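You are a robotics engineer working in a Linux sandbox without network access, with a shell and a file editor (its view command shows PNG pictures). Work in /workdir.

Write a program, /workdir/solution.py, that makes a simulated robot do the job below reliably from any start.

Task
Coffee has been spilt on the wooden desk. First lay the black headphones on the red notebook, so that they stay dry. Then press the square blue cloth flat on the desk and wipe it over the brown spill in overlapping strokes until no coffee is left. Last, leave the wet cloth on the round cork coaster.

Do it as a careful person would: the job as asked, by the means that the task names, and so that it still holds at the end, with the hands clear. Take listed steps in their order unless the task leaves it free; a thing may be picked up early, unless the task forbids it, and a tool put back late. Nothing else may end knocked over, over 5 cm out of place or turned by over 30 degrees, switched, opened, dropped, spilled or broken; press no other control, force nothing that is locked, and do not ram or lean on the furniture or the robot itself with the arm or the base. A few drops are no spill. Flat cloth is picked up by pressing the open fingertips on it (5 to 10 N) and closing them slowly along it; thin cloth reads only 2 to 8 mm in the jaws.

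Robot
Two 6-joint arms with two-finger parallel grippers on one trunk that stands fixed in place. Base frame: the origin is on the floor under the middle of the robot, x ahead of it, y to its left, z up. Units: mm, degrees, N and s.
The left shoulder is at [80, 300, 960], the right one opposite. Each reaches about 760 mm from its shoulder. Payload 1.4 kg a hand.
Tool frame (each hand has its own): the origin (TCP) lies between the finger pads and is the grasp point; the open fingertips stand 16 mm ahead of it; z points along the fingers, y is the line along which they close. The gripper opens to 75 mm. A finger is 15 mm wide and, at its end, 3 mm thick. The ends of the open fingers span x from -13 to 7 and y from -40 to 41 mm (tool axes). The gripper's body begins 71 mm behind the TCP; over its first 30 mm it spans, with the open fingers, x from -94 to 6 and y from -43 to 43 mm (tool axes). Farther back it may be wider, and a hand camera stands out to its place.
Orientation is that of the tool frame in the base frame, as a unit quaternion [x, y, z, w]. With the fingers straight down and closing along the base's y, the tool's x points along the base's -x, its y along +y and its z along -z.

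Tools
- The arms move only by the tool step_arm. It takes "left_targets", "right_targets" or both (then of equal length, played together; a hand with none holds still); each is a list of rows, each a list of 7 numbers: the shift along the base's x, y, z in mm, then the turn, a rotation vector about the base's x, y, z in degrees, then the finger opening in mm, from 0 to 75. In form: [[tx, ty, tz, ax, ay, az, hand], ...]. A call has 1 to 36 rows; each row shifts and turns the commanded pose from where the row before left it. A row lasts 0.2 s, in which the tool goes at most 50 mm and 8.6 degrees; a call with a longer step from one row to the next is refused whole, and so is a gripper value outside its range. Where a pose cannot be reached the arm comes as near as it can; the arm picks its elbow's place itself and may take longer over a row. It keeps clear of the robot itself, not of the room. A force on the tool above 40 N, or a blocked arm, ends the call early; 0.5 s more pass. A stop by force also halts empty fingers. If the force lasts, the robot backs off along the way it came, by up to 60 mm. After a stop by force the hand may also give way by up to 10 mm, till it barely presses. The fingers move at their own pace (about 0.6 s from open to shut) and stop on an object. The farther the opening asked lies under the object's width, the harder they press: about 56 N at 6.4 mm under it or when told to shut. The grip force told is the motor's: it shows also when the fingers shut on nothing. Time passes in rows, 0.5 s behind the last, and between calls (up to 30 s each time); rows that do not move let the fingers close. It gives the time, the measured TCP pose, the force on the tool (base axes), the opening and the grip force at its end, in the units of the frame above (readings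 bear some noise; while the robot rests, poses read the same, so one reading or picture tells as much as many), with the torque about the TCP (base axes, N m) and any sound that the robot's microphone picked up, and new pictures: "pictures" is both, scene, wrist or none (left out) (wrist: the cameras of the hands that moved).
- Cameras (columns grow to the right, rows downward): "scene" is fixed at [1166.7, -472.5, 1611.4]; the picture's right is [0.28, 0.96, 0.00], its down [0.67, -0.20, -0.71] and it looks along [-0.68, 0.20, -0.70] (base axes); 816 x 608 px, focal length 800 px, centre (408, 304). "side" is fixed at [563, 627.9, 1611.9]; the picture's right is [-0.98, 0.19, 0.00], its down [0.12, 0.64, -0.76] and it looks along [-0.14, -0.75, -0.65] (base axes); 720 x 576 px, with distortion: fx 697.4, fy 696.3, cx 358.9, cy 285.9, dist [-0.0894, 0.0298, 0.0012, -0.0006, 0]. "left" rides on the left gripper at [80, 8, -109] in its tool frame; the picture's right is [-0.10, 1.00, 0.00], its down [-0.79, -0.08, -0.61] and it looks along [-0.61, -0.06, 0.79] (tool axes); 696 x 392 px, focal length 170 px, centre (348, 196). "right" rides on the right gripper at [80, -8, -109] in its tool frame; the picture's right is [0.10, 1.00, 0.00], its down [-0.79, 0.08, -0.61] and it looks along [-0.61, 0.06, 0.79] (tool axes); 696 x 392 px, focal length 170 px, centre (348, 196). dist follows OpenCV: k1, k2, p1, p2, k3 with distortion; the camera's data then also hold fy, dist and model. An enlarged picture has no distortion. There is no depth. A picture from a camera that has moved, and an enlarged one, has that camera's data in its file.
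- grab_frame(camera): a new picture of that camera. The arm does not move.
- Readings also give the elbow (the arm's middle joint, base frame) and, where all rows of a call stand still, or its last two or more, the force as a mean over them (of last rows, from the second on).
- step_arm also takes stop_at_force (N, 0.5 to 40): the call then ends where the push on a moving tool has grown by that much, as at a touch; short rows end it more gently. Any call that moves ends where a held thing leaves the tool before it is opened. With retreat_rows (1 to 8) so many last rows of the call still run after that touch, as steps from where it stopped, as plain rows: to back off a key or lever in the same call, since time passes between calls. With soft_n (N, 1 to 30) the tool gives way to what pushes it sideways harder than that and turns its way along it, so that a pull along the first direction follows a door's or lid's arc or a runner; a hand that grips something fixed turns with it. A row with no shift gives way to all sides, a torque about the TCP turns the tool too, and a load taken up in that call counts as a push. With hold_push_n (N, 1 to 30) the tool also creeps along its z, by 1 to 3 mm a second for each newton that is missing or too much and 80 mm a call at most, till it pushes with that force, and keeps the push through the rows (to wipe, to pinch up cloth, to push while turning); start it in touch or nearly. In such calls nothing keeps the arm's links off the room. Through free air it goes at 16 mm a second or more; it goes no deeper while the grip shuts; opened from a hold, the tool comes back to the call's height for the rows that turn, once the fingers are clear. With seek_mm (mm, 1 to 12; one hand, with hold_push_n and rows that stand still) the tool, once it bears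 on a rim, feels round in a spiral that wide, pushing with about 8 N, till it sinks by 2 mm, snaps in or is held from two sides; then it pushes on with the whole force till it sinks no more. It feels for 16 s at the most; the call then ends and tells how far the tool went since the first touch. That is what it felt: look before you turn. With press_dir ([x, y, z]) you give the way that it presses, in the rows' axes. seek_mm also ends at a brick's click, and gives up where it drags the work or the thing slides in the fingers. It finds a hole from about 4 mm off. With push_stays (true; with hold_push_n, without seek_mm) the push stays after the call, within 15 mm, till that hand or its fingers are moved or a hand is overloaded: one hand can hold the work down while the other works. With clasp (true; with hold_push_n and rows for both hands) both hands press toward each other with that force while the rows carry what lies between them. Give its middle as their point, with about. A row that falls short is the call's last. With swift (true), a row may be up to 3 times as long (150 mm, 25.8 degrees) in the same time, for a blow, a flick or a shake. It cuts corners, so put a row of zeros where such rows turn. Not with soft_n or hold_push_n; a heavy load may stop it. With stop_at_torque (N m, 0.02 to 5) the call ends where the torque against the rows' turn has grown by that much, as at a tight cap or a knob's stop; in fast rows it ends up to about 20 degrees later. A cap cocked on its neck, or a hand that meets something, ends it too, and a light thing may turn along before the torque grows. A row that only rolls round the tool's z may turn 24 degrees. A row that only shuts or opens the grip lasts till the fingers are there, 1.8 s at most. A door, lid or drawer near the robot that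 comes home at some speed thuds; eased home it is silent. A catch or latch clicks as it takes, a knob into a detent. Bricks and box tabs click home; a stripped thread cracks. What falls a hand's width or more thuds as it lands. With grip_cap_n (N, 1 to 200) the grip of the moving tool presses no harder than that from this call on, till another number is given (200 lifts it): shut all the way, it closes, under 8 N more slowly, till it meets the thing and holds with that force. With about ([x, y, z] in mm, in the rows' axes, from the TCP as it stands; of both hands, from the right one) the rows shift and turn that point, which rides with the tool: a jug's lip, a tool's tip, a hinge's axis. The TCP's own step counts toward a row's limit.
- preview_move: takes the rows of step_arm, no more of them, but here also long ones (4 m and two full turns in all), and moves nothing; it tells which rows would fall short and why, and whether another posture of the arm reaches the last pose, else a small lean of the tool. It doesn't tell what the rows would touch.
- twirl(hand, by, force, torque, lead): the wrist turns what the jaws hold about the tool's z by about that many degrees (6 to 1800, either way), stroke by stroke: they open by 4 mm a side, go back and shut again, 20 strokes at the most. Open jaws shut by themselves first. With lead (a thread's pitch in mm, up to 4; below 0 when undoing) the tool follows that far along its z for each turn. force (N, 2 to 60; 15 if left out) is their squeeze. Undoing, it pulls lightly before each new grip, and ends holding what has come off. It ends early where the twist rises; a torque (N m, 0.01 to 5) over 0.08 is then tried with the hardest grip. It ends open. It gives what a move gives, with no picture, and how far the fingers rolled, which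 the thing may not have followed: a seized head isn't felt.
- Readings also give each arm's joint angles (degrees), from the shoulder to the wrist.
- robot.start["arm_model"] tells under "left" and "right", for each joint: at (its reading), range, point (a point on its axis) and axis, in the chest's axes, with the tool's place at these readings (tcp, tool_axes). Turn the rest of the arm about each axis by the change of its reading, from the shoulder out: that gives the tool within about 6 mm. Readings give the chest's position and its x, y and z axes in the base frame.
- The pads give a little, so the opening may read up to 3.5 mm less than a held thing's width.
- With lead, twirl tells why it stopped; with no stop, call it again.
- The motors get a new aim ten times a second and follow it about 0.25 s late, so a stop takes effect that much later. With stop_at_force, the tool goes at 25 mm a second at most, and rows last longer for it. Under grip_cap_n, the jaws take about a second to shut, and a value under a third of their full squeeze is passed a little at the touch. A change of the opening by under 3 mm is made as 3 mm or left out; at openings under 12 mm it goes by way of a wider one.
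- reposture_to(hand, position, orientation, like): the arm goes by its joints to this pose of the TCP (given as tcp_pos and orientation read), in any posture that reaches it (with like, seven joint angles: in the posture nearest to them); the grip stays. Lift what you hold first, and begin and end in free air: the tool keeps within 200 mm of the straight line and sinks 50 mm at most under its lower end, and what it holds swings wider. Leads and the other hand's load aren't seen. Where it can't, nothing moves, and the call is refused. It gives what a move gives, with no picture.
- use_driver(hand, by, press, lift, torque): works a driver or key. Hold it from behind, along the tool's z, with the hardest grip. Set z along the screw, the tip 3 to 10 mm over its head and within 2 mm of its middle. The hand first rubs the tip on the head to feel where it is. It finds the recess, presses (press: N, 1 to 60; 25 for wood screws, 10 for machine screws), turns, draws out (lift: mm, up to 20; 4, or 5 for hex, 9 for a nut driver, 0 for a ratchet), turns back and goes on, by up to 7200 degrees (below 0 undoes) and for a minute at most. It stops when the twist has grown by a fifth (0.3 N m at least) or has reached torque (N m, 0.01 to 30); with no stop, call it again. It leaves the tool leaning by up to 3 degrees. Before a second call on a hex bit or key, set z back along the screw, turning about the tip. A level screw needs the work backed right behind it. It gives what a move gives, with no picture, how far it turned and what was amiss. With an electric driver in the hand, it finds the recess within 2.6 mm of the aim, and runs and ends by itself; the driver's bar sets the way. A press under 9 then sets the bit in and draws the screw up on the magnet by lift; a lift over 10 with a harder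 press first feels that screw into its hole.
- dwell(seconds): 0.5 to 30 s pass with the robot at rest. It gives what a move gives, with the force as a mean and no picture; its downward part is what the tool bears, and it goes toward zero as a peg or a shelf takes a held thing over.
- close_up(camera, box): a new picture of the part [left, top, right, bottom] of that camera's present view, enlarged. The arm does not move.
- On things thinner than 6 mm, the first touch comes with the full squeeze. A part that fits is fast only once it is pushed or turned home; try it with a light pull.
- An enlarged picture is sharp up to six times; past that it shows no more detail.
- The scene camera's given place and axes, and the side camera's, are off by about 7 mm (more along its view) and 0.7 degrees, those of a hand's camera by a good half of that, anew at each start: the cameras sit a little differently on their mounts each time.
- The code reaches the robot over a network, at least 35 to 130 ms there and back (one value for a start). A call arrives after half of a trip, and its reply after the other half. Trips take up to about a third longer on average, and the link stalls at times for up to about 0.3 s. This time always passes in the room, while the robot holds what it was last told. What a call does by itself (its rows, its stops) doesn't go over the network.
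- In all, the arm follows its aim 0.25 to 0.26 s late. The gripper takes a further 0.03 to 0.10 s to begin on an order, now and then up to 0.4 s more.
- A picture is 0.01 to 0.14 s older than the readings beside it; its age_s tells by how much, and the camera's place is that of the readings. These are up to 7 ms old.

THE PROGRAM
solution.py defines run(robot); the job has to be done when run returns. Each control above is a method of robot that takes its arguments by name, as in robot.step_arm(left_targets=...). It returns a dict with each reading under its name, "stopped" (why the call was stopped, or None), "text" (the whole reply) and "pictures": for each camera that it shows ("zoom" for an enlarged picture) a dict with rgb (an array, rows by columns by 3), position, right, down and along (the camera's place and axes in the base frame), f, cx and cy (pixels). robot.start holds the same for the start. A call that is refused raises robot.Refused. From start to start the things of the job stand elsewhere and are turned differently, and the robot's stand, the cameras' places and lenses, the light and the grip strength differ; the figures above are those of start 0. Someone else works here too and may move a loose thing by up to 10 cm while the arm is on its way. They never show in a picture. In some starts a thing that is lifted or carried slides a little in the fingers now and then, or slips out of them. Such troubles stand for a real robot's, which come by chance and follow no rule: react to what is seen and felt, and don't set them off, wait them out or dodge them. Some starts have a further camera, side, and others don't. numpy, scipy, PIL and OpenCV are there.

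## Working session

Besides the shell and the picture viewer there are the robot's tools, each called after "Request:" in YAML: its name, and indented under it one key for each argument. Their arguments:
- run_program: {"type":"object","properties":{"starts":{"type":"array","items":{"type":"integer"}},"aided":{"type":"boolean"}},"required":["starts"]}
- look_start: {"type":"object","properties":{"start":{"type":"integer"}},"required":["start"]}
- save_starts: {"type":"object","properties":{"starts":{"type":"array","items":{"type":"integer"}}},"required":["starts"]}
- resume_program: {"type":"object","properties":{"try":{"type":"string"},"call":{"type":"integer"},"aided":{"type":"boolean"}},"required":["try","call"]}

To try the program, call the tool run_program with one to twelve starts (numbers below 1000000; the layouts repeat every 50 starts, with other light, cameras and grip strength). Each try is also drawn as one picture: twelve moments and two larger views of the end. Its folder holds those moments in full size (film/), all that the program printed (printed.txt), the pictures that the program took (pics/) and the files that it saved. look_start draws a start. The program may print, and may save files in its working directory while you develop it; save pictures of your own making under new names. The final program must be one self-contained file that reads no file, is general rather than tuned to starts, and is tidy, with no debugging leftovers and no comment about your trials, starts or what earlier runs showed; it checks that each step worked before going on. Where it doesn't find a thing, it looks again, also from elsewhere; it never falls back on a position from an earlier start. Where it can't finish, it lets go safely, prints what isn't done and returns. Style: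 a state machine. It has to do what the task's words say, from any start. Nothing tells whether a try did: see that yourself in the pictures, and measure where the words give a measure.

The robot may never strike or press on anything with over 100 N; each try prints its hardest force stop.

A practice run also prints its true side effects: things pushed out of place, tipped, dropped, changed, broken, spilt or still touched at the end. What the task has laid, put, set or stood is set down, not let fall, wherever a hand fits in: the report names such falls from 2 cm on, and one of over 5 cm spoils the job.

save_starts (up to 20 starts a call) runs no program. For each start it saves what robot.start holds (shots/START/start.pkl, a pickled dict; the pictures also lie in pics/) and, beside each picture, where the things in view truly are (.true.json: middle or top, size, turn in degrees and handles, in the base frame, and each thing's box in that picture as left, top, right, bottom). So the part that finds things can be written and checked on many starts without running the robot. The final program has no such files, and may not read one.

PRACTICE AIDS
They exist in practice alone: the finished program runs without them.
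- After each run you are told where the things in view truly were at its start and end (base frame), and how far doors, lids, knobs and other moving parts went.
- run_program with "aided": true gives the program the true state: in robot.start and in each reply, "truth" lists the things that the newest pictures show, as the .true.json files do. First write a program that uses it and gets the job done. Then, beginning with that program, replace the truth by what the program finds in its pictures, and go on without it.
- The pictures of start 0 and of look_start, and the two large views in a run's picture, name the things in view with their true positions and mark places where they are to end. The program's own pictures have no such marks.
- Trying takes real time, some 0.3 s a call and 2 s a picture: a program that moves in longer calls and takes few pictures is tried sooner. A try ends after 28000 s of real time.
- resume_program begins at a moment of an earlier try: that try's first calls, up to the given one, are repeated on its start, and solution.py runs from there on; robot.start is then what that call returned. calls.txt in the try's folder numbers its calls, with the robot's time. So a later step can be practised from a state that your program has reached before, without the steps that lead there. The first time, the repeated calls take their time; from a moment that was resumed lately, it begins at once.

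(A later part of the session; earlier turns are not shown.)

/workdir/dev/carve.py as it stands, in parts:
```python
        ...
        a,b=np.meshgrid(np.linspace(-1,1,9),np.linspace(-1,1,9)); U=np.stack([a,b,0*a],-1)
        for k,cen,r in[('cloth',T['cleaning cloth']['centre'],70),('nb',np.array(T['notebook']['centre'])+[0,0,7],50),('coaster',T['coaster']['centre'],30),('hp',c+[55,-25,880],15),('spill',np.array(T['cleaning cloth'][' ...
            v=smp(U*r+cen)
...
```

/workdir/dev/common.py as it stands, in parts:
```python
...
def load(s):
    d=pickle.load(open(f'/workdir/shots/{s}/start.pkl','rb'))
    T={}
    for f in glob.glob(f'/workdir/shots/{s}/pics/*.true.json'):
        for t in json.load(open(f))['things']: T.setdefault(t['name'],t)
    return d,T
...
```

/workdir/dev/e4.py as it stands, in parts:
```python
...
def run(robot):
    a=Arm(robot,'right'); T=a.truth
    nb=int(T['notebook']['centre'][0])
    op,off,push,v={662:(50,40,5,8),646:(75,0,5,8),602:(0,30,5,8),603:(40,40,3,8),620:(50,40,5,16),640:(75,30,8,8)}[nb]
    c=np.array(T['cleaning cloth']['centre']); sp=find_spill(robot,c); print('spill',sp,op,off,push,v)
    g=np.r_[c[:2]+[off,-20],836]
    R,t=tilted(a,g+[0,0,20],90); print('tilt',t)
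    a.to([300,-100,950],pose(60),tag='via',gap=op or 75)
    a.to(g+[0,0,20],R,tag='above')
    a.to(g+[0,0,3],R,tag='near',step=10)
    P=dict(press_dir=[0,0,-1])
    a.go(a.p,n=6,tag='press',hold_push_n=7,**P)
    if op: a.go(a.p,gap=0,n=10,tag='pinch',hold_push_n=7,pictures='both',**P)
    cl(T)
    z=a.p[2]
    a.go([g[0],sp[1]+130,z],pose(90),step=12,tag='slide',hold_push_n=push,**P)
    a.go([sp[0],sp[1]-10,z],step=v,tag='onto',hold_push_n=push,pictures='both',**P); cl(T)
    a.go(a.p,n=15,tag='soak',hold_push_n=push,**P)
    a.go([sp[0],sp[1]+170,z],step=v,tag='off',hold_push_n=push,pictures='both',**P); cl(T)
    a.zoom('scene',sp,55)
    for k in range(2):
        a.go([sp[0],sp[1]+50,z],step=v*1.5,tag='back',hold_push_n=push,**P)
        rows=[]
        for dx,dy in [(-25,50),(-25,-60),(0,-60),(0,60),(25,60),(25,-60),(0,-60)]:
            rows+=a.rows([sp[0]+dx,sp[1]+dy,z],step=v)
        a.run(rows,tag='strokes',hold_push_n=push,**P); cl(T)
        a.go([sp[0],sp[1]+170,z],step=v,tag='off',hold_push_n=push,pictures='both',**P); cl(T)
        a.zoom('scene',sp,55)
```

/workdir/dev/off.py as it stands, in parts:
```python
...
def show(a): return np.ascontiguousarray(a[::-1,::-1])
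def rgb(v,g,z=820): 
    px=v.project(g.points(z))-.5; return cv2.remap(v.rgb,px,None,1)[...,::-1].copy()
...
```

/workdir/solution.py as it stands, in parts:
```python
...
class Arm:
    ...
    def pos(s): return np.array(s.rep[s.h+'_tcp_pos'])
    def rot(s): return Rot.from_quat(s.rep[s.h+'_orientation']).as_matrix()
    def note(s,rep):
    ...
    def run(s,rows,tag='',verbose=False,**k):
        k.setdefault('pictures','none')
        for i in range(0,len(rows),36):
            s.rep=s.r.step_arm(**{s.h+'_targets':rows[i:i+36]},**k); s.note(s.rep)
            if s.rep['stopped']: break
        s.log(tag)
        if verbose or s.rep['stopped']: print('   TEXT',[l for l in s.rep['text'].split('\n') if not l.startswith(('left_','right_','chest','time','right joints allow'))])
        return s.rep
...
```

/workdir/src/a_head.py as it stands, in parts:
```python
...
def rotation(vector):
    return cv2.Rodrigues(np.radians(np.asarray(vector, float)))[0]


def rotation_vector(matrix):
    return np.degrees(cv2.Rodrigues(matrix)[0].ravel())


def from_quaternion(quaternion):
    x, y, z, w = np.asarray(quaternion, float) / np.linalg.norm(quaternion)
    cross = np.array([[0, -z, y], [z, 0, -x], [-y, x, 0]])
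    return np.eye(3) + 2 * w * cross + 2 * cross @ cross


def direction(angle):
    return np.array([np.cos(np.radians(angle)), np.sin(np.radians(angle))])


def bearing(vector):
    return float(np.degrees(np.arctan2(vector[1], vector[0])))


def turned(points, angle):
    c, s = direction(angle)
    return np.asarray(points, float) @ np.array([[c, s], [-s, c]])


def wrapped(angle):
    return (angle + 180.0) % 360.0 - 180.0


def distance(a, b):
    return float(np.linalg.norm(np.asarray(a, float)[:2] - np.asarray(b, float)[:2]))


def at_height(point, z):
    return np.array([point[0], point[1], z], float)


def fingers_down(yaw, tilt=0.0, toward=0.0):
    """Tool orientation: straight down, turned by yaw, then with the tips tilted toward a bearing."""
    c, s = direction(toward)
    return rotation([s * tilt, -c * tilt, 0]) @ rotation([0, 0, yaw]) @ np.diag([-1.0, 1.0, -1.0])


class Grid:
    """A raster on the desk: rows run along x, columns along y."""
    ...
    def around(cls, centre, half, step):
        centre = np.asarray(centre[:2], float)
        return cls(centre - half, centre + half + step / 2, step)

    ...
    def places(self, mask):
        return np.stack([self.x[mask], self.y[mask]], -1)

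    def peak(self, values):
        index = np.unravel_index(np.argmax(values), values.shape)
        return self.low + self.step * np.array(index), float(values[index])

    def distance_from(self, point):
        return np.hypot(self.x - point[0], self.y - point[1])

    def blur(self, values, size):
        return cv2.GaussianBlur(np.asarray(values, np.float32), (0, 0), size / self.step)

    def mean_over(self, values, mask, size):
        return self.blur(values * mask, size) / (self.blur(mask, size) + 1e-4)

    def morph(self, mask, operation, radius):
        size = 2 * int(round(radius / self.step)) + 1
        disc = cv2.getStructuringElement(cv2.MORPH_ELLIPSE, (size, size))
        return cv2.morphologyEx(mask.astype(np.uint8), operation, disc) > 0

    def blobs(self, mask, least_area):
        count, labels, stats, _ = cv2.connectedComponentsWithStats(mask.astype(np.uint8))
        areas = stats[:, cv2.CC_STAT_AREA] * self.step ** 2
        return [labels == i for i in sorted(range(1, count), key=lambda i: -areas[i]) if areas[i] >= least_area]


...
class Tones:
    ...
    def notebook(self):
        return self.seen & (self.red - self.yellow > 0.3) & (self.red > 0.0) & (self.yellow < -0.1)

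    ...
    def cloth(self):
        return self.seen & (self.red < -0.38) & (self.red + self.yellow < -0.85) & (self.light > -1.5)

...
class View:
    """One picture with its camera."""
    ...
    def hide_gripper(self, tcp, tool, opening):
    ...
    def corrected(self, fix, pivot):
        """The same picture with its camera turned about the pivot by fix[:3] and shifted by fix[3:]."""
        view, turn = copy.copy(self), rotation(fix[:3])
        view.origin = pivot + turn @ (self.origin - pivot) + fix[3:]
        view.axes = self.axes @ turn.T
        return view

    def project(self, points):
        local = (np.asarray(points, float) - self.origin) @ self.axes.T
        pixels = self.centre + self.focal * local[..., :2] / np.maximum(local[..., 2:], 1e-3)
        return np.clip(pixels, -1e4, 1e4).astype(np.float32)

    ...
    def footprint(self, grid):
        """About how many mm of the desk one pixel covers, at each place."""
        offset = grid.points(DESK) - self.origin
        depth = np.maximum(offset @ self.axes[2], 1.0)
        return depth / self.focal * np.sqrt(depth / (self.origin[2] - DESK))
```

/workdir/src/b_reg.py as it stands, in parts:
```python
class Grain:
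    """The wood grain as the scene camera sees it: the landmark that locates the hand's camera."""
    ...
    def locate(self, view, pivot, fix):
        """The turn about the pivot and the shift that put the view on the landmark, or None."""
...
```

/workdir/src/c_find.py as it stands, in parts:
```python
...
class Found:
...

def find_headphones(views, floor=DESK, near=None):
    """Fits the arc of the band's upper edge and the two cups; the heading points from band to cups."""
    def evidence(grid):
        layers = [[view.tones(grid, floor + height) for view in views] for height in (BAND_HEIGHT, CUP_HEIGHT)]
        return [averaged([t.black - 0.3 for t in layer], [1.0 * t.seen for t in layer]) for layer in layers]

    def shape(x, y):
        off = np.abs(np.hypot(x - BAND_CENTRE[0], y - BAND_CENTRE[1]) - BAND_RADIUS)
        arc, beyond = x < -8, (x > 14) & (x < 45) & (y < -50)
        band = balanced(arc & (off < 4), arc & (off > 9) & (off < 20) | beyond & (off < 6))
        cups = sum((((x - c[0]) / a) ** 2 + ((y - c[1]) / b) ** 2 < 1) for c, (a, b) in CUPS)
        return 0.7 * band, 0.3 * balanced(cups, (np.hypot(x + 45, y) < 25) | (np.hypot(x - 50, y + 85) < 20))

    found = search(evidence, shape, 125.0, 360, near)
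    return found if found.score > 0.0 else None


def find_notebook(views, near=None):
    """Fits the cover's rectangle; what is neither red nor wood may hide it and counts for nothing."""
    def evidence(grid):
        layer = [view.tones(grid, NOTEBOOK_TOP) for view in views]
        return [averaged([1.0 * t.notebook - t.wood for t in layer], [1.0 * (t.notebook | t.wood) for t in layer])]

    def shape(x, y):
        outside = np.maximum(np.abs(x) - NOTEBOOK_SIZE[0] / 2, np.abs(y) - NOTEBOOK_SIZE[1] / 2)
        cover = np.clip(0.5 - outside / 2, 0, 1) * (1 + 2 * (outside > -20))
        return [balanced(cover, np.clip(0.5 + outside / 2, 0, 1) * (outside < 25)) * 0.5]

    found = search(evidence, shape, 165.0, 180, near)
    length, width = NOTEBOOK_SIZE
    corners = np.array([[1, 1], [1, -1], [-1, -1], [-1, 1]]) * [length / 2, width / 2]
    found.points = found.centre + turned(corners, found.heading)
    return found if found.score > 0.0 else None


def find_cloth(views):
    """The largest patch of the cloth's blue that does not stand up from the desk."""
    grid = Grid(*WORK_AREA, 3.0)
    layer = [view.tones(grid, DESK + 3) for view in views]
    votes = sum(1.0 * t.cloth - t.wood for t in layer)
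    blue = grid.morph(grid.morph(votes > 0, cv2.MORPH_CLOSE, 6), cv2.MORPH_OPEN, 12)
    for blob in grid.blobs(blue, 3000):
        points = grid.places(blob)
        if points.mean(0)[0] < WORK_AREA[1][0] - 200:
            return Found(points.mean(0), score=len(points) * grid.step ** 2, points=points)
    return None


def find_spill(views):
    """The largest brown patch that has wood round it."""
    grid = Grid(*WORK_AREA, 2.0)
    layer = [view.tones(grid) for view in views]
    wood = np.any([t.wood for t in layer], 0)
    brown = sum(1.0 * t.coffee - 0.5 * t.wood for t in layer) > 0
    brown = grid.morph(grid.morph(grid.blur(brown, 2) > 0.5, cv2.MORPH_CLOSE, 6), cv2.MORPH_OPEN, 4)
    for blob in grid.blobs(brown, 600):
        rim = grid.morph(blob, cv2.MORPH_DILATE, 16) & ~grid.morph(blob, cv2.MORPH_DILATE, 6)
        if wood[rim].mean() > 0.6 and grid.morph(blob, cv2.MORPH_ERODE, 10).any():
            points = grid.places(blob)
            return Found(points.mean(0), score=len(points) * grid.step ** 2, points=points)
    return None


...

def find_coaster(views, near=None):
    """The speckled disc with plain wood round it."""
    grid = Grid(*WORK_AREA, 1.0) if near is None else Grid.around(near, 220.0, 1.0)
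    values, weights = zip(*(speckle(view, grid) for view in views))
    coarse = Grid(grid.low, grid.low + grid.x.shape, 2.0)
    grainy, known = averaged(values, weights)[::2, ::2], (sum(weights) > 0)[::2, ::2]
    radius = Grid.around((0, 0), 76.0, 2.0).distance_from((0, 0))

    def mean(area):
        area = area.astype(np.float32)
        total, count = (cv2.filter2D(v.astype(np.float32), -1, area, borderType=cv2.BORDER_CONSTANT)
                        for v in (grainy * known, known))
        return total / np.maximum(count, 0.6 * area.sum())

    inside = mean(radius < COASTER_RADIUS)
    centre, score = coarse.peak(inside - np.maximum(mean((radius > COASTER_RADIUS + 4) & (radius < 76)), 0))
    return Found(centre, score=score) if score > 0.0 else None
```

```bash
cd /workdir/src; python - <<'E'
s=open('c_find.py').read()
s=s.replace('''125.0, 360, near)
    return found if found.score > 0.0 else None''','''125.0, 360, near)
    return found if found.score > 0.42 else None''')
s=s.replace('''found.heading)
    return found if found.score > 0.0 else None''','''found.heading)
    return found if found.score > 0.3 else None''')
s=s.replace("return Found(centre, score=score) if score > 0.0 else None","return Found(centre, score=score) if score > 0.7 else None")
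s+='''

def find_traces(views, near):
    """Coffee left round a place: patches that are both yellower and darker than the wood about them."""
    grid = Grid.around(near, 230.0, 1.5)
    votes, seen = np.zeros(grid.x.shape), np.zeros(grid.x.shape, bool)
    for view in views:
        tones = view.tones(grid)
        desk = tones.wood | tones.coffee | (tones.seen & (tones.yellow > 0) & (tones.red > -0.05))
        desk = grid.morph(grid.morph(desk, cv2.MORPH_CLOSE, 3), cv2.MORPH_ERODE, 6) & (view.footprint(grid) < 3.0)
        yellow, light = (grid.blur(v, 1.5) - grid.mean_over(v, desk & tones.wood, 18)
                         for v in (tones.yellow, tones.light))
        stained = (yellow > 0.16) & (light < -0.1) | (grid.blur(tones.coffee, 2) > 0.7) & (light < -0.4)
        votes += desk * np.where(stained, 1.0, -0.6)
        seen |= desk
    return grid, votes > 0, seen
'''
open('c_find.py','w').write(s)
E
cat > d_arm.py <<'E'


# ---------------------------------------------------------------- the arm

class Blocked(Exception):
    """A move did not get where it should."""


class Chain:
    """The arm's joints, to tell beforehand which poses lie well within reach."""
    ELBOW, LEAST_BEND, MARGIN = 2, 40.0, 7.0

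    def __init__(self, start, hand):
        model, chest = start["arm_model"][hand], np.array(start["chest axes"]).T
        real = [i for i, axis in enumerate(model["axis"]) if np.linalg.norm(axis) > 0]
        self.rest = np.array(model["at"])[real]
        self.limits = np.array(model["range"])[real] + [self.MARGIN, -self.MARGIN]
        self.limits[self.ELBOW, 0] = self.LEAST_BEND
        self.points = np.array(model["point"])[real] @ chest.T + start["chest position"]
        self.axes = np.array(model["axis"])[real] @ chest.T
        self.axes /= np.linalg.norm(self.axes, axis=1, keepdims=True)
        self.tcp = chest @ model["tcp"] + start["chest position"]
        left, _, right = np.linalg.svd(chest @ np.array(model["tool_axes"]).T)
        self.tool = left @ right
        self.shoulder = self.points[0, :2]

    def _forward(self, joints):
        turn, shift, points, axes = np.eye(3), np.zeros(3), [], []
        for point, axis, angle in zip(self.points, self.axes, joints - self.rest):
            points.append(turn @ point + shift)
            axes.append(turn @ axis)
            own = rotation(axis * angle)
            turn, shift = turn @ own, shift + turn @ (point - own @ point)
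        return turn @ self.tcp + shift, turn @ self.tool, np.array(points), np.array(axes)

    def reaches(self, position, tool):
        joints = self.rest.copy()
        for _ in range(40):
            tcp, now, points, axes = self._forward(joints)
            error = np.r_[position - tcp, 200 * np.radians(rotation_vector(tool @ now.T))]
            if np.linalg.norm(error) < 1.0:
                return True
            slope = np.vstack([np.cross(axes, tcp - points).T, 200 * axes.T])
            step = np.degrees(np.linalg.solve(slope.T @ slope + 100 * np.eye(6), slope.T @ error))
            moved = np.clip(joints + step * min(1.0, 25 / np.abs(step).max()), *self.limits.T)
            if np.abs(moved - joints).max() < 0.02:
                break
            joints = moved
        return False


class Arm:
    """One arm, moved in the desk frame; fix is the turn and shift from its readings to that frame."""
    PRESS = {"press_dir": [0, 0, -1]}

    def __init__(self, robot, hand):
        self.robot, self.hand = robot, hand
        self.chain = Chain(robot.start, hand)
        self.reply = robot.start
        self.fix = np.zeros(6)
        self.opening = 75.0

    @property
    def read_tcp(self):
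        return np.array(self.reply[f"{self.hand}_tcp_pos"], float)

    @property
    def read_tool(self):
        return from_quaternion(self.reply[f"{self.hand}_orientation"])

    @property
    def gap(self):
        return float(self.reply[f"{self.hand}_finger_gap"])

    @property
    def tcp(self):
        return self.read_tcp + self.fix[3:]

    @property
    def tool(self):
        return rotation(self.fix[:3]) @ self.read_tool

    def outward(self, place):
        return bearing(np.asarray(place[:2]) - self.chain.shoulder)

    def least_tilt(self, places, yaw, toward, least=0):
        """The least tilt of the fingers with which all the places are reached, or None."""
        back = rotation(-self.fix[:3])
        for tilt in range(least, 55, 3):
            tool = back @ fingers_down(yaw, tilt, toward)
            if all(self.chain.reaches(place - self.fix[3:], tool) for place in places):
                return tilt
        return None

    def rows(self, shift=(0, 0, 0), turn=(0, 0, 0), opening=None, pace=35.0, count=1):
        """Even rows for a shift and a turn, while the opening goes evenly to the one given."""
        count = max(count, int(np.ceil(max(np.linalg.norm(shift) / pace, np.linalg.norm(turn) / 7.0))))
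        openings = np.linspace(self.opening, self.opening if opening is None else opening, count + 1)[1:]
        self.opening = float(openings[-1])
        return [[float(v) for v in (*np.divide(shift, count), *np.divide(turn, count), width)] for width in openings]

    def play(self, rows, **options):
        """Runs the rows; False if something stopped them."""
        for first in range(0, len(rows), 36):
            self.reply = self.robot.step_arm(**{f"{self.hand}_targets": rows[first:first + 36]}, pictures="none",
                                             **options)
            if self.reply["stopped"]:
                return False
        return True

    def move(self, position, tool=None, within=15.0, **options):
        """A straight move through free air, repeated till the soft arm is there; False if it was stopped."""
        tool = self.tool if tool is None else tool
        shape = {name: options.pop(name) for name in ("opening", "pace") if name in options}
        for _ in range(4):
            if not self.play(self.rows(position - self.tcp, rotation_vector(tool @ self.tool.T), **shape), **options):
                return False
            miss = np.linalg.norm(position - self.tcp) + np.linalg.norm(rotation_vector(tool @ self.tool.T))
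            if miss < within:
                return True
        if miss > within + 15:
            raise Blocked("the arm fell short of its aim")
        return True

    def go(self, position, tool=None, **options):
        if not self.move(np.asarray(position, float), tool, **options):
            raise Blocked(self.reply["stopped"])

    def rise(self, height, **options):
        """Draws the fingers back along themselves till they are at this height."""
        along = self.tool[:, 2]
        if self.tcp[2] < height - 10:
            self.go(self.tcp + along * (height - self.tcp[2]) / min(along[2], -0.7), within=25.0, **options)

    def travel(self, position, tool, **options):
        """Goes over everything on the desk; a wide turn of the wrist is made close to the robot."""
        position = np.asarray(position, float)
        if distance(position, self.tcp) > 110:
            self.rise(DESK + 115)
        yaws = [bearing(-matrix[:, 0]) for matrix in (self.tool, tool)]
        if abs(yaws[0] - yaws[1]) > 100:
            between = self.chain.shoulder + 380 * direction(self.outward((position + self.tcp) / 2))
            self.go(at_height(between, DESK + 170), fingers_down(np.mean(yaws)), within=40.0)
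        self.go(position, tool, **options)

    def set_fingers(self, opening, count, **options):
        return self.play(self.rows(opening=opening, count=count), **options)
E
cat > e_job.py <<'E'


# ---------------------------------------------------------------- the job

class Unfinished(Exception):
    """The job cannot be taken further."""


LEFT_REST = (np.array([170.0, 480.0, 1060.0]), fingers_down(0))
RIGHT_REST = (np.array([190.0, -480.0, 1060.0]), fingers_down(0))
LOOKOUTS = (
    (np.array([360.0, -470.0, 1070.0]), fingers_down(0, 12, 0)),
    (np.array([430.0, -100.0, 1020.0]), fingers_down(-60)),
    (np.array([340.0, 20.0, 1050.0]), fingers_down(45, 15, 45)),
    (np.array([500.0, -460.0, 1000.0]), fingers_down(70, 12, -20)),
)
BAND_OPENING = 58.0
CLOTH_OPENING = 50.0
PINCH_PUSH = 7.0
WIPE_PUSH = 4.5
TOUCH = DESK + FINGERTIP + 2
HANGING = DESK + 185.0
MOST_VISITS = 6


@dataclass
class Grip:
    """A pose of the hand at the crown of the headphones' band."""
    position: np.ndarray
    tool: np.ndarray
    tilt: float
    side: float
    heading: float

    def hover(self):
        return self.position - 90 * self.tool[:, 2]


class Job:
    """A state machine: each state is a method that does one step and returns the next state."""

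    def __init__(self, robot):
        self.robot = robot
        self.arm, self.other = Arm(robot, "right"), Arm(robot, "left")
        self.grain = self.headphones = self.notebook = self.cloth = self.coaster = None
        self.spill = self.coffee = self.grip = None
        self.to_do = {"headphones": "the headphones are not on the notebook",
                      "coffee": "the coffee is not wiped up",
                      "cloth": "the cloth is not on the coaster"}

    def run(self):
        state, visits = self.survey, {}
        try:
            while state:
                visits[state] = visits.get(state, 0) + 1
                if visits[state] > MOST_VISITS:
                    raise Unfinished(f"the step '{state.__name__}' keeps failing")
                try:
                    state = state()
                except (Blocked, self.robot.Refused) as trouble:
                    print(f"{state.__name__}: {trouble}")
                    state = self.recover
        except Unfinished as reason:
            print(f"Giving up: {reason}.")
            self.withdraw()
        print("Not done: " + "; ".join(self.to_do.values()) + "." if self.to_do else "The job is done.")

    # -- looking

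    def scene(self):
        return View(self.robot.grab_frame(camera="scene")["pictures"]["scene"])

    def look(self):
        """A picture from the wrist, placed in the desk frame; it also brings the arm's fix up to date."""
        arm = self.arm
        view = View(self.robot.grab_frame(camera=arm.hand)["pictures"][arm.hand])
        view.hide_gripper(arm.read_tcp, arm.read_tool, arm.gap)
        for guess in (arm.fix, np.zeros(6)):
            fix = self.grain.locate(view, arm.read_tcp, guess)
            if fix is not None:
                arm.fix = fix
                break
        return view.corrected(arm.fix, arm.read_tcp)

    def seek(self, name, finder, views):
        """Finds a thing in the views at hand, or else from one lookout after another."""
        found = finder(views)
        for lookout in LOOKOUTS:
            if found:
                break
            self.arm.travel(*lookout, opening=75.0)
            found = finder([self.scene(), self.look()])
        if not found:
            raise Unfinished(f"the {name} cannot be seen")
        return found

    def floor_under(self, place):
        outside = cv2.pointPolygonTest(self.notebook.points.astype(np.float32), tuple(map(float, place)), False) < 0
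        return DESK if outside else NOTEBOOK_TOP

    def spot_headphones(self, views, near=None):
        found = find_headphones(views, DESK + 6, near)
        return found and (find_headphones(views, self.floor_under(found.centre), found.centre) or found)

    # -- states: getting ready

    def survey(self):
        self.other.go(*LEFT_REST, within=40.0)
        self.arm.go(*RIGHT_REST, within=40.0)
        self.grain = Grain(self.scene())
        self.arm.go(*LOOKOUTS[0], within=40.0)
        views = [self.grain.view, self.look()]
        self.notebook = self.seek("notebook", find_notebook, views)
        self.spill = self.seek("coffee", find_spill, views)
        self.coffee = self.spill.points
        self.cloth = self.seek("cloth", find_cloth, views)
        self.coaster = self.seek("coaster", find_coaster, views)
        self.headphones = self.seek("headphones", self.spot_headphones, views)
        return self.grasp_headphones

    def recover(self):
        self.let_go()
        if self.headphones is None:
            return self.survey
        return self.check_headphones if "headphones" in self.to_do else self.check_all

    def let_go(self):
        """Sets down whatever the fingers hold, opens them and lifts the hand."""
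        arm = self.arm
        if arm.opening == 0 and arm.gap > 0.8:
            low = at_height(arm.tcp, DESK + 32)
            if arm.tcp[2] > low[2]:
                arm.move(low, within=40.0, pace=8.0, stop_at_force=12)
        arm.set_fingers(max(arm.opening, CLOTH_OPENING), 10)
        arm.rise(DESK + 130, pace=15.0)

    def withdraw(self):
        try:
            self.let_go()
            self.arm.travel(*RIGHT_REST, within=60.0)
        except (Blocked, self.robot.Refused) as trouble:
            print(f"The hand could not be drawn back: {trouble}")

    # -- states: the headphones

    def band_grip(self, centre, heading, side, floor):
        """The most upright grip on the band of headphones that lie so, or None if it is out of reach."""
        crown = at_height(centre + turned(BAND_CENTRE - [BAND_RADIUS, 0], heading), floor + 29)
        yaw, outward = wrapped(heading + side), self.arm.outward(crown)
        tilt = self.arm.least_tilt([crown + 5 * UP, crown + 35 * UP], yaw, outward)
        if tilt is None:
            return None
        return Grip(crown + 0.15 * tilt * UP, fingers_down(yaw, tilt, outward), tilt, side, heading)

    def laying_grip(self, side):
        """The grip that has the headphones on the middle of the notebook, little tilted and little turned."""
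        outward = self.arm.outward(self.notebook.centre)
        grips = [self.band_grip(self.notebook.centre, outward + turn, side, NOTEBOOK_TOP)
                 for turn in (-30, -20, -10, 0, 10, 20)]
        return min(filter(None, grips), default=None,
                   key=lambda grip: grip.tilt + 0.25 * abs(wrapped(grip.heading - self.headphones.heading)))

    def picking_grip(self, sides):
        found = self.headphones
        grips = filter(None, (self.band_grip(found.centre, found.heading, side, self.floor_under(found.centre))
                              for side in sides))
        if len(sides) == 1:
            return next(grips, None)
        pairs = [(pick, lay) for pick in grips if (lay := self.laying_grip(pick.side))]
        return min(pairs, key=lambda pair: pair[0].tilt + 1.5 * pair[1].tilt, default=[None])[0]

    def grasp_headphones(self):
        arm, grip = self.arm, self.picking_grip((90, -90))
        for _ in range(4):
            if grip is None:
                raise Unfinished("the headphones or the notebook are out of reach")
            arm.travel(grip.hover(), grip.tool, opening=BAND_OPENING)
            self.headphones = self.seek("headphones", self.spot_headphones, [self.look()])
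            grip = self.picking_grip((grip.side,)) or self.picking_grip((90, -90))
            if grip and np.linalg.norm(grip.hover() - arm.tcp) < 45:
                break
        else:
            return self.check_headphones
        arm.go(grip.position - 45 * grip.tool[:, 2], grip.tool, within=7.0, pace=15.0)
        again = self.spot_headphones([self.look()], self.headphones.centre)
        if again and distance(again.centre, self.headphones.centre) > 18:
            arm.rise(DESK + 120)
            return self.check_headphones
        if arm.move(grip.position, grip.tool, within=5.0, pace=5.0, stop_at_force=16):
            arm.set_fingers(0.0, 12)
            if self.holds_band():
                self.grip = grip
                return self.lay_headphones
        self.let_go()
        return self.check_headphones

    def holds_band(self):
        return self.arm.opening == 0 and 4.0 < self.arm.gap < 20.0

    def lay_headphones(self):
        arm, grip = self.arm, self.laying_grip(self.grip.side)
        if grip is None:
            raise Blocked("the notebook is out of reach")
        lift = UP * (18.0 if min(grip.tilt, self.grip.tilt) > 8 else 30.0)
        carried = arm.move(at_height(self.grip.position, grip.position[2]) + lift, self.grip.tool, within=9.0, pace=8.0)
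        for _ in range(4):
            carried = carried and arm.move(grip.position + lift, grip.tool, within=9.0, pace=16.0)
            if not (carried and self.holds_band()):
                return self.recover
            self.notebook = find_notebook([self.look(), self.scene()], self.notebook.centre) or self.notebook
            grip = self.band_grip(self.notebook.centre, grip.heading, grip.side, NOTEBOOK_TOP) or \
                self.laying_grip(grip.side)
            if grip is None:
                raise Blocked("the notebook is out of reach")
            if distance(grip.position, arm.tcp) < 20:
                break
        arm.move(grip.position - 2 * UP, grip.tool, within=6.0, pace=4.0, stop_at_force=16)
        for opening in (12, 15, 18, 22, 26, 32, 42):
            arm.set_fingers(opening, 1)
        arm.rise(DESK + 135, pace=12.0)
        return self.check_headphones

    def headphones_lie_well(self):
        """Their middle is near the notebook's, and both cups stand on the cover."""
        found, outline = self.headphones, self.notebook.points.astype(np.float32)
        feet = [found.centre + turned(middle, found.heading) for middle, _ in CUPS]
        return distance(found.centre, self.notebook.centre) < 28 and \
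            all(cv2.pointPolygonTest(outline, tuple(map(float, foot)), True) > 3 for foot in feet)

    def check_headphones(self):
        views = [self.look(), self.scene()]
        self.notebook = self.seek("notebook", find_notebook, views)
        self.headphones = self.spot_headphones(views[:1]) or self.seek("headphones", self.spot_headphones, views)
        if not self.headphones_lie_well():
            return self.grasp_headphones
        self.to_do.pop("headphones", None)
        return self.take_cloth_to_wipe if "coffee" in self.to_do else self.check_all

    # -- states: the cloth

    def pinch_pose(self, place):
        """An orientation for pinching in which both fingertips are equally high."""
        reach = [at_height(place, TOUCH - 20), at_height(place, TOUCH + 30)]
        outward = self.arm.outward(place)
        choices = [(tilt + 0.2 * abs(yaw - outward - 40), yaw, tilt) for yaw in outward + np.array([0, 20, 40, 60])
                   if (tilt := self.arm.least_tilt(reach, yaw, yaw)) is not None]
        if not choices:
            raise Unfinished("the cloth is out of reach")
        _, yaw, tilt = min(choices)
        return fingers_down(yaw, tilt, yaw)

    def pinch_place(self, offset):
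        """The place near this offset from the cloth's middle where both open fingers come down on cloth."""
        grid, points = Grid.around(self.cloth.centre, 210.0, 3.0), self.cloth.points
        covered = np.zeros(grid.x.shape, np.uint8)
        cells = np.clip(np.round((points - grid.low) / grid.step).astype(int), 0, len(covered) - 1)
        covered[tuple(cells.T)] = 1
        depth = cv2.distanceTransform(grid.morph(covered, cv2.MORPH_CLOSE, 6).astype(np.uint8), cv2.DIST_L2, 3) * 3
        return grid.peak(5 * np.minimum(depth, 48) - grid.distance_from(self.cloth.centre + offset))[0]

    def pinch_cloth(self, offset):
        """Presses the open fingertips on the cloth and closes them along it; True if they hold it."""
        arm = self.arm
        place = self.pinch_place(offset)
        for _ in range(4):
            tool = self.pinch_pose(place)
            arm.travel(at_height(place, TOUCH) - 110 * tool[:, 2], tool, opening=CLOTH_OPENING)
            self.cloth = self.seek("cloth", find_cloth, [self.look(), self.scene()])
            place = self.pinch_place(offset)
            if distance(place, arm.tcp + 110 * tool[:, 2]) < 35:
                break
        else:
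            return False
        tool = self.pinch_pose(place)
        arm.go(at_height(place, TOUCH + 35), tool, within=7.0, pace=20.0)
        self.look()
        arm.move(at_height(place, TOUCH + 4), tool, within=6.0, pace=8.0)
        arm.play(arm.rows(count=6), hold_push_n=PINCH_PUSH, **arm.PRESS)
        arm.set_fingers(0.0, 12, hold_push_n=PINCH_PUSH, **arm.PRESS)
        if self.holds_cloth():
            return True
        self.let_go()
        return False

    def holds_cloth(self):
        return self.arm.opening == 0 and self.arm.gap > 0.8

    def take_cloth_to_wipe(self):
        return self.wipe if self.pinch_cloth(np.array([35.0, -25.0])) else self.take_cloth_to_wipe

    def kept_clear(self, place):
        """The place, moved toward the robot till the fingers there are clear of notebook and headphones."""
        outline = self.notebook.points.astype(np.float32)
        band = self.headphones.centre + turned(BAND_CENTRE, self.headphones.heading)
        x, y = map(float, place)
        while cv2.pointPolygonTest(outline, (x, y), True) > -38 or distance((x, y), band) < BAND_RADIUS + 48:
            x -= 2.0
        return np.array([x, y])

    def wipe(self):
        arm = self.arm
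        low, high = np.percentile(self.coffee, [1, 99], axis=0)
        middle = (low + high) / 2
        lanes = np.linspace(min(low[0] + 12, middle[0] - 12), max(high[0] - 15, middle[0] + 12),
                            max(2, int(np.ceil((high[0] - low[0] - 27) / 28)) + 1))
        ends = (low[1] - 12, high[1] + 20)
        aside = np.array([self.spill.centre[0] - 15, self.spill.centre[1] + 205])
        outward = arm.outward(middle)
        yaw = np.clip(bearing(-arm.tool[:, 0]), outward + 20, outward + 70)
        corners = [at_height((lanes[-1], y), TOUCH - 20) for y in (ends[0] - 25, ends[1] + 25)]
        tilt = arm.least_tilt(corners + [at_height(aside + [0, 20], TOUCH - 20)], yaw, outward, least=6)
        if tilt is None:
            raise Unfinished("the coffee is out of reach")
        rubber = Rubber(arm, fingers_down(yaw, tilt, outward), self.kept_clear)
        strokes = [(lanes[0], ends[1] + 50)]
        for number, lane in enumerate([*lanes, *lanes[::-1], *lanes]):
            strokes.append((lane, ends[number % 2]))
        for number, end in enumerate(strokes + [aside]):
            if not (rubber.rub_to(end) and self.holds_cloth()):
                break
            if number == 0:
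                self.look()
        self.let_go()
        return self.check_desk

    def coffee_left(self, views):
        grid, stained, seen = find_traces(views, self.spill.centre)
        stained &= grid.distance_from(self.coaster.centre) > COASTER_RADIUS + 15
        patches = grid.blobs(stained, 25)
        hidden = (grid.distance_from(self.spill.centre) < 45) & ~seen
        if hidden.sum() * grid.step ** 2 > 1500:
            return self.spill.points
        return grid.places(np.any(patches, 0)) if patches else None

    def inspect_desk(self):
        """Looks straight down on the place of the spill."""
        self.arm.travel(at_height(self.spill.centre + [20, 0], DESK + 150), fingers_down(20, 9, 20), opening=75.0)
        views = [self.look(), self.scene()]
        self.coffee = self.coffee_left(views)
        self.cloth = self.seek("cloth", find_cloth, views)
        return views

    def check_desk(self):
        views = self.inspect_desk()
        if self.coffee is not None:
            return self.take_cloth_to_wipe
        self.to_do.pop("coffee", None)
        self.coaster = self.seek("coaster", find_coaster, views)
        return self.put_cloth_away

    def hanging_pose(self, place, height):
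        position, outward = at_height(place, height), self.arm.outward(place)
        tilt = self.arm.least_tilt([position], outward / 2, outward)
        if tilt is None:
            raise Unfinished("the cloth cannot be carried so far")
        return position, fingers_down(outward / 2, tilt, outward)

    def carry_cloth(self, place, height=HANGING, **options):
        return self.arm.move(*self.hanging_pose(place, height), **options) and self.holds_cloth()

    def put_cloth_away(self):
        arm = self.arm
        if not self.pinch_cloth(np.zeros(2)):
            return self.put_cloth_away
        lane = min(self.spill.centre[0] - 50, arm.tcp[0])
        way = [(arm.tcp[0] - 30, arm.tcp[1]), (min(lane, self.coaster.centre[0]), self.coaster.centre[1] + 130)]
        if distance(arm.tcp, self.coaster.centre) < 150:
            way = [arm.tcp]
        if not all(self.carry_cloth(place, within=25.0, pace=18.0) for place in way):
            return self.recover
        for _ in range(4):
            self.coaster = find_coaster([self.look(), self.scene()]) or self.coaster
            if distance(arm.tcp, self.coaster.centre) < 15:
                break
            if not self.carry_cloth(self.coaster.centre, within=8.0, pace=12.0):
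                return self.recover
        if not self.carry_cloth(self.coaster.centre, COASTER_TOP + FINGERTIP + 10, within=8.0, pace=8.0):
            return self.recover
        self.let_go()
        return self.check_all

    def check_all(self):
        near = [self.look(), self.scene()]
        views = self.inspect_desk()
        self.cloth = find_cloth(near) or self.cloth
        self.coaster = find_coaster(near + views) or self.coaster
        self.to_do.pop("cloth", None)
        if self.coffee is not None:
            self.to_do["coffee"] = "the coffee is not wiped up"
        else:
            self.to_do.pop("coffee", None)
        if distance(self.cloth.centre, self.coaster.centre) > 25:
            self.to_do["cloth"] = "the cloth is not on the coaster"
        if "coffee" in self.to_do:
            return self.take_cloth_to_wipe
        if "cloth" in self.to_do:
            return self.put_cloth_away
        self.arm.travel(*RIGHT_REST, within=60.0)
        return None


class Rubber:
    """Slides the pressed cloth over the desk, making up for how far friction bends the soft arm."""
    LAG = 18.0

    def __init__(self, arm, tool, kept_clear):
        self.arm, self.kept_clear = arm, kept_clear
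        self.turn = rotation_vector(tool @ arm.tool.T)
        self.aim, self.drift = arm.tcp[:2], 12.0

    def rub_to(self, end):
        """One stroke along y in the end's lane; False if it was stopped."""
        arm, start, rows = self.arm, self.arm.tcp[:2], []
        first = self.turn.any()
        lag = np.sign(end[1] - start[1]) * self.LAG
        for part in np.linspace(0, 1, int(abs(end[1] - start[1]) / 10) + 2)[1:]:
            lane = start[0] + (end[0] - start[0]) * (part if first else min(1.0, 4 * part))
            place = self.kept_clear((lane, start[1] + (end[1] - start[1]) * part))
            aim = place + [-self.drift, lag * min(1.0, 4 * part)]
            rows.append(aim - self.aim)
            self.aim = aim
        rows = [row for shift in rows for row in arm.rows([*shift, 0], self.turn / len(rows), pace=16.0)]
        self.turn = np.zeros(3)
        done = arm.play(rows, hold_push_n=WIPE_PUSH, **arm.PRESS)
        self.drift += 0.6 * (np.clip(arm.tcp[0] - self.aim[0], -15, 50) - self.drift)
        return done


def run(robot):
    Job(robot).run()
E
cat > z_debug.py <<'E'


# ---- development logging
import json as _json, time as _time, traceback as _tb
_LOG = []
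def _log(*a):
    _LOG.append(' '.join(str(x) for x in a))
def _f(v): return np.round(np.asarray(v, float), 1).tolist()
class _Robot:
    def __init__(s, r):
        s._r = r; s.start = r.start; s.Refused = r.Refused; s.n = 0; s.job = None; s.seen = {}; s.meta = {}
    def __getattr__(s, name):
        def call(**k):
            s.n += 1
            rep = getattr(s._r, name)(**k)
            if name == 'step_arm':
                h = 'right' if 'right_targets' in k else 'left'; rows = np.array(k[h + '_targets'])
                a = s.job.arm; R = rotation(a.fix[:3]) @ from_quaternion(rep[h + '_orientation'])
                opt = {x: y for x, y in k.items() if x in ('hold_push_n', 'stop_at_force')}
                _log(f"  {s.n:3d} t={rep['time']} n={len(rows)} d={np.round(rows[:, :3].sum(0)).astype(int).tolist()} o={rows[-1, 6]:.0f} -> {np.round(np.array(rep[h + '_tcp_pos']) + a.fix[3:]).astype(int).tolist()} yaw={bearing(-R[:, 0]):.0f} lean={_f(np.degrees(R[:2, 2]))} F={np.round(rep[h + '_ft_force']).astype(int).tolist()} gap={rep[h + '_finger_gap']}", list(opt.values()) or '', ('STOP ' + str(rep['stopped'])) if rep['stopped'] else '')
                extra = [l for l in rep['text'].split('\n') if l and not l.startswith(('left_', 'right_', 'chest', 'time', 'right joints allow', 'left joints allow'))]
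                if extra: _log('      TEXT', ' | '.join(extra)[:400])
            else:
                s.meta[s.n] = dict(gap=s.job.arm.gap, tcp=_f(s.job.arm.read_tcp))
                _log(f"  {s.n:3d} {name} {list(k.values())}")
            t = rep.get('truth')
            if isinstance(t, dict): t = t.get('things', t)
            for x in t or []:
                if x['name'] in ('headphones', 'notebook', 'cleaning cloth', 'coaster'):
                    d = f"{x['centre']} yaw={x.get('yaw')} tilt={x.get('tilt')} z={x.get('foot_top_z', x.get('top_z'))} open={x.get('lies_open')}".replace(' yaw=None tilt=None', '').replace(' open=None', '')
                    if s.seen.get(x['name']) != d: _log('      TRUE', x['name'], d)
                    s.seen[x['name']] = d
            return rep
        return call
def _wrap(owner, name, show):
    old = getattr(owner, name) if isinstance(owner, type) else owner[name]
    def new(*a, **k):
        r = old(*a, **k); t = show(r, *a, **k)
        if t: _log('     ', t)
        return r
    new.__name__ = name
    if isinstance(owner, type): setattr(owner, name, new)
    else: owner[name] = new
for _n in ('find_headphones', 'find_notebook', 'find_cloth', 'find_spill', 'find_coaster'):
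    _wrap(globals(), _n, lambda r, *a, _n=_n, **k: f"{_n}: " + (f"{_f(r.centre)} h={r.heading:.0f} s={r.score:.2f}" if r else 'None'))
def _showfix(r, g, *a):
    _R.meta[_R.n]['fix'] = None if r is None else _f(r)
    return f"fix {None if r is None else _f(r)} {getattr(g, 'support', None)}"
_wrap(Grain, 'locate', _showfix)
_wrap(Job, 'coffee_left', lambda r, *a: 'coffee_left ' + ('None' if r is None else f"{len(r)} cells {_f(r.min(0))}..{_f(r.max(0))}"))
_STATES = []
def _state(name):
    old = getattr(Job, name)
    def new(self):
        _log('STATE', name); _STATES.append(name); return old(self)
    new.__name__ = name; setattr(Job, name, new)
for _n in ('survey', 'recover', 'grasp_headphones', 'lay_headphones', 'check_headphones', 'take_cloth_to_wipe', 'wipe', 'check_desk', 'put_cloth_away', 'check_all'):
    _state(_n)
def run(robot):
    global _R
    _R = r = _Robot(robot); r.job = job = Job(r)
    try:
        job.run()
        if job.spill is not None:
            v = job.grain.view; uv = v.project(np.array([[x, y, 820.] for x in (job.spill.centre[0] - 130, job.spill.centre[0] + 330) for y in (min(job.coaster.centre[1] - 90, job.notebook.centre[1] - 140), job.spill.centre[1] + 200)]))
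            b = np.r_[np.maximum(uv.min(0), 0), np.minimum(uv.max(0), v.rgb.shape[1::-1])]
            robot.close_up(camera='scene', box=[int(x) for x in b])
    except Exception:
        _log(_tb.format_exc()); print(_tb.format_exc()[-600:])
    open('log.txt', 'w').write('\n'.join(_LOG) + '\n'); _json.dump(r.meta, open('meta.json', 'w'))
    print(' '.join(s[:9] for s in _STATES))
E
sed -i 's/^        self.support = .*/        self.support = (int(agree.sum()), len(agree))  # DEBUG/' b_reg.py
cat > /workdir/build.sh <<'E'
#!/bin/bash
cd /workdir/src
if [ "$1" = final ]; then cat [a-y]_*.py | grep -v '# DEBUG$' > ../solution.py; else cat [a-z]_*.py > ../solution.py; fi
python -m py_compile ../solution.py && echo built $1
E
chmod +x /workdir/build.sh; /workdir/build.sh
cd ../dev; cat > t.py <<'E'
from off import *
import time
class R: pass
for s in (0,21,8,14,25,22,27):
    d,T=load(s); r=R(); r.start=d; j=Job(r)
    j.headphones=Found(np.array(T['headphones']['centre'][:2]),0); j.notebook=find_notebook([View(d['pictures']['scene'])])
    t=time.time(); g=j.picking_grip((90,-90)); l=j.laying_grip(g.side); t=time.time()-t
    c=np.array(T['cleaning cloth']['centre'][:2])+[35,-25]; P=j.pinch_pose(c)
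    print(s,g.position,g.tilt,g.side,'lay',l.position,l.tilt,round(l.heading),round(t,2),'pinch',round(bearing(-P[:,0])),np.degrees(np.arccos(-P[2,2])).round(),[j.arm.chain.reaches(*p) for p in LOOKOUTS+(RIGHT_REST,)], np.degrees(np.arccos(-j.hanging_pose(T['coaster']['centre'],HANGING)[1][2,2])).round())
E
python t.py
```

```text
built
0 [ 623.  -445.   851.7] 18 90 lay [ 556.2 -238.5  862.5] 3 7 0.16 pinch 83 24.0 [False, False, False, True, False] 18.0
21 [ 623.  -445.   851.7] 18 90 lay [ 626.3 -202.4  864.7] 18 21 0.33 pinch 83 27.0 [False, False, False, True, False] 15.0
8 [ 573.  -495.   850.4] 9 90 lay [ 507.5 -208.9  862. ] 0 -1 0.08 pinch 83 3.0 [False, False, False, True, False] 3.0
14 [ 573.  -395.   849.9] 6 90 lay [ 531.1 -141.7  862.5] 3 19 0.11 pinch 91 27.0 [False, False, False, True, False] 6.0
25 [ 623.  -395.   852.1] 21 -90 lay [582.  -89.5 864.2] 15 -1 0.34 pinch 67 30.0 [False, False, False, True, False] 6.0
22 [ 573.  -495.   850.4] 9 90 lay [ 549.5 -271.   862. ] 0 15 0.1 pinch 83 3.0 [False, False, False, True, False] 18.0
27 [ 623.  -445.   851.7] 18 90 lay [ 568.5 -183.6  862.9] 6 25 0.19 pinch 83 27.0 [False, False, False, True, False] 18.0
```

```bash
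cd /workdir/dev; cat > t.py <<'E'
from off import *
d,T=load(0); print(d['arm_model']['right']['range'])
class R: pass
r=R(); r.start=d; j=Job(r)
for rr in (200,240,280,320): print(rr,[j.arm.least_tilt([np.array([60+rr,-300,z])],0,0) for z in (850,950,1005,1060)])
E
python t.py
```

```text
[[-148.0, 173.0], [-88.0, 118.0], [0.0, 0.0], [2.0, 175.0], [-88.0, 88.0], [2.0, 178.0], [-118.0, 118.0]]
200 [0, 0, 3, 18]
240 [0, 0, 0, 15]
280 [0, 0, 3, 15]
320 [0, 0, 6, 15]
```

Request:
run_program:
  starts: [21,16,26]
  aided: true

```text
start 21: the program ran to its end; ended at 57 s after 55 calls; force stops 0; side effects: none; picture: runs/008_start21/film.png
truly, at the start (base frame, mm): headphones middle [721.0, -445.0, 862.0], turned -90.0 degrees; notebook middle [714.0, -150.0, 826.0], turned -94.0 degrees; cleaning cloth middle [423.0, 98.0, 821.0], its own corners [[313.0, 198.0, 821.0], [326.0, -9.0, 821.0], [525.0, 1.0, 821.0], [512.0, 208.0, 822.0]], 100% lying open; coaster middle [380.0, -588.0, 823.0], turned -138.0 degrees; usb stick middle [586.0, 215.0, 824.0], turned -78.0 degrees; usb stick middle [581.0, 170.0, 824.0], turned -90.0 degrees; memory card middle [585.0, 100.0, 825.0], turned -96.0 degrees; memory card middle [585.0, 60.0, 825.0], turned -89.0 degrees; card tray middle [585.0, 60.0, 825.0], turned -90.0 degrees; pen middle [655.0, 150.0, 825.0], turned -83.0 degrees; spare windscreen middle [705.0, 260.0, 868.0], turned -90.0 degrees; memory card middle [585.0, 20.0, 825.0], turned -82.0 degrees
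truly, at the end (base frame, mm): headphones middle [721.0, -445.0, 862.0], turned -90.0 degrees; notebook middle [714.0, -150.0, 826.0], turned -94.0 degrees; cleaning cloth middle [423.0, 98.0, 821.0], its own corners [[313.0, 198.0, 821.0], [326.0, -9.0, 821.0], [525.0, 1.0, 821.0], [512.0, 208.0, 822.0]], 100% lying open; coaster middle [380.0, -588.0, 823.0], turned -138.0 degrees
truly, parts that move: microphone turns from 0 (shut) to 25 (open) degrees: 0 at the start, 0 to 0 on the way, 0 at the end; ctrl key slides from 0 (shut) to 2 (open) mm: -0 at the start, -0 to -0 on the way, -0 at the end; fn key slides from 0 (shut) to 2 (open) mm: -0 at the start, -0 to -0 on the way, -0 at the end
survey: the arm fell short of its aim
survey: the arm fell short of its aim
survey: the arm fell short of its aim
survey: the arm fell short of its aim
survey: the arm fell short of its aim
survey: the arm fell short of its aim
Giving up: the step 'survey' keeps failing.
The hand could not be drawn back: the arm fell short of its aim
Not done: the headphones are not on the notebook; the coffee is not wiped up; the cloth is not on the coaster.
survey recover survey recover survey recover survey recover survey recover survey recover

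start 16: the program ran to its end; ended at 41 s after 35 calls; force stops 0; side effects: none; picture: runs/008_start16/film.png
truly, at the start (base frame, mm): headphones middle [671.0, -395.0, 862.0], turned -90.0 degrees; notebook middle [602.0, -104.0, 826.0], turned -88.0 degrees; cleaning cloth middle [373.0, 148.0, 821.0], its own corners [[263.0, 248.0, 821.0], [276.0, 41.0, 821.0], [475.0, 52.0, 821.0], [462.0, 258.0, 822.0]], 100% lying open; coaster middle [430.0, -410.0, 823.0], turned 129.0 degrees; memory card middle [535.0, 70.0, 825.0], turned -82.0 degrees; memory card middle [535.0, 110.0, 825.0], turned -89.0 degrees; card tray middle [535.0, 110.0, 825.0], turned -90.0 degrees; memory card middle [535.0, 150.0, 825.0], turned -96.0 degrees; usb stick middle [531.0, 220.0, 824.0], turned -90.0 degrees; usb stick middle [535.0, 265.0, 824.0], turned -78.0 degrees; pen middle [605.0, 200.0, 825.0], turned -83.0 degrees
truly, at the end (base frame, mm): headphones middle [671.0, -395.0, 862.0], turned -90.0 degrees; notebook middle [602.0, -104.0, 826.0], turned -88.0 degrees; cleaning cloth middle [373.0, 148.0, 821.0], its own corners [[263.0, 248.0, 821.0], [276.0, 41.0, 821.0], [475.0, 52.0, 821.0], [462.0, 258.0, 822.0]], 100% lying open; coaster middle [430.0, -410.0, 823.0], turned 129.0 degrees; usb stick middle [535.0, 265.0, 824.0], turned -78.0 degrees
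survey: the arm fell short of its aim
survey: the arm fell short of its aim
survey: the arm fell short of its aim
survey: the arm fell short of its aim
survey: the arm fell short of its aim
survey: the arm fell short of its aim
Giving up: the step 'survey' keeps failing.
The hand could not be drawn back: the arm fell short of its aim
Not done: the headphones are not on the notebook; the coffee is not wiped up; the cloth is not on the coaster.
survey recover survey recover survey recover survey recover survey recover survey recover

start 26: the program ran to its end; ended at 62 s after 62 calls; force stops 0; side effects: none; picture: runs/008_start26/film.png
truly, at the start (base frame, mm): headphones middle [671.0, -495.0, 862.0], turned -90.0 degrees; notebook middle [603.0, -288.0, 826.0], turned 84.0 degrees; cleaning cloth middle [373.0, 48.0, 821.0], its own corners [[263.0, 148.0, 821.0], [276.0, -59.0, 821.0], [475.0, -48.0, 821.0], [462.0, 158.0, 822.0]], 100% lying open; coaster middle [396.0, -593.0, 823.0], turned -163.0 degrees; usb stick middle [535.0, 165.0, 824.0], turned -78.0 degrees; usb stick middle [531.0, 120.0, 824.0], turned -90.0 degrees; spare windscreen middle [655.0, 210.0, 868.0], turned -90.0 degrees; memory card middle [535.0, 50.0, 825.0], turned -96.0 degrees; pen middle [605.0, 100.0, 825.0], turned -83.0 degrees; memory card middle [535.0, 10.0, 825.0], turned -89.0 degrees; card tray middle [535.0, 10.0, 825.0], turned -90.0 degrees; rechargeable cell middle [675.0, 142.0, 831.0], turned -90.0 degrees; memory card middle [535.0, -30.0, 825.0], turned -82.0 degrees
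truly, at the end (base frame, mm): headphones middle [671.0, -495.0, 862.0], turned -90.0 degrees; notebook middle [603.0, -288.0, 826.0], turned 84.0 degrees; cleaning cloth middle [373.0, 48.0, 821.0], its own corners [[263.0, 148.0, 821.0], [276.0, -59.0, 821.0], [475.0, -48.0, 821.0], [462.0, 158.0, 822.0]], 100% lying open; coaster middle [396.0, -593.0, 823.0], turned -163.0 degrees
truly, parts that move: microphone turns from 0 (shut) to 25 (open) degrees: 0 at the start, 0 to 0 on the way, 0 at the end; ctrl key slides from 0 (shut) to 2 (open) mm: -0 at the start, -0 to -0 on the way, -0 at the end; fn key slides from 0 (shut) to 2 (open) mm: -0 at the start, -0 to -0 on the way, -0 at the end; shift key slides from 0 (shut) to 2 (open) mm: -0 at the start, -0 to -0 on the way, -0 at the end; alt key slides from 0 (shut) to 2 (open) mm: -0 at the start, -0 to -0 on the way, -0 at the end
survey: the arm fell short of its aim
survey: the arm fell short of its aim
survey: the arm fell short of its aim
survey: the arm fell short of its aim
survey: the arm fell short of its aim
survey: the arm fell short of its aim
Giving up: the step 'survey' keeps failing.
The hand could not be drawn back: the arm fell short of its aim
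Not done: the headphones are not on the notebook; the coffee is not wiped up; the cloth is not on the coaster.
survey recover survey recover survey recover survey recover survey recover survey recover
```

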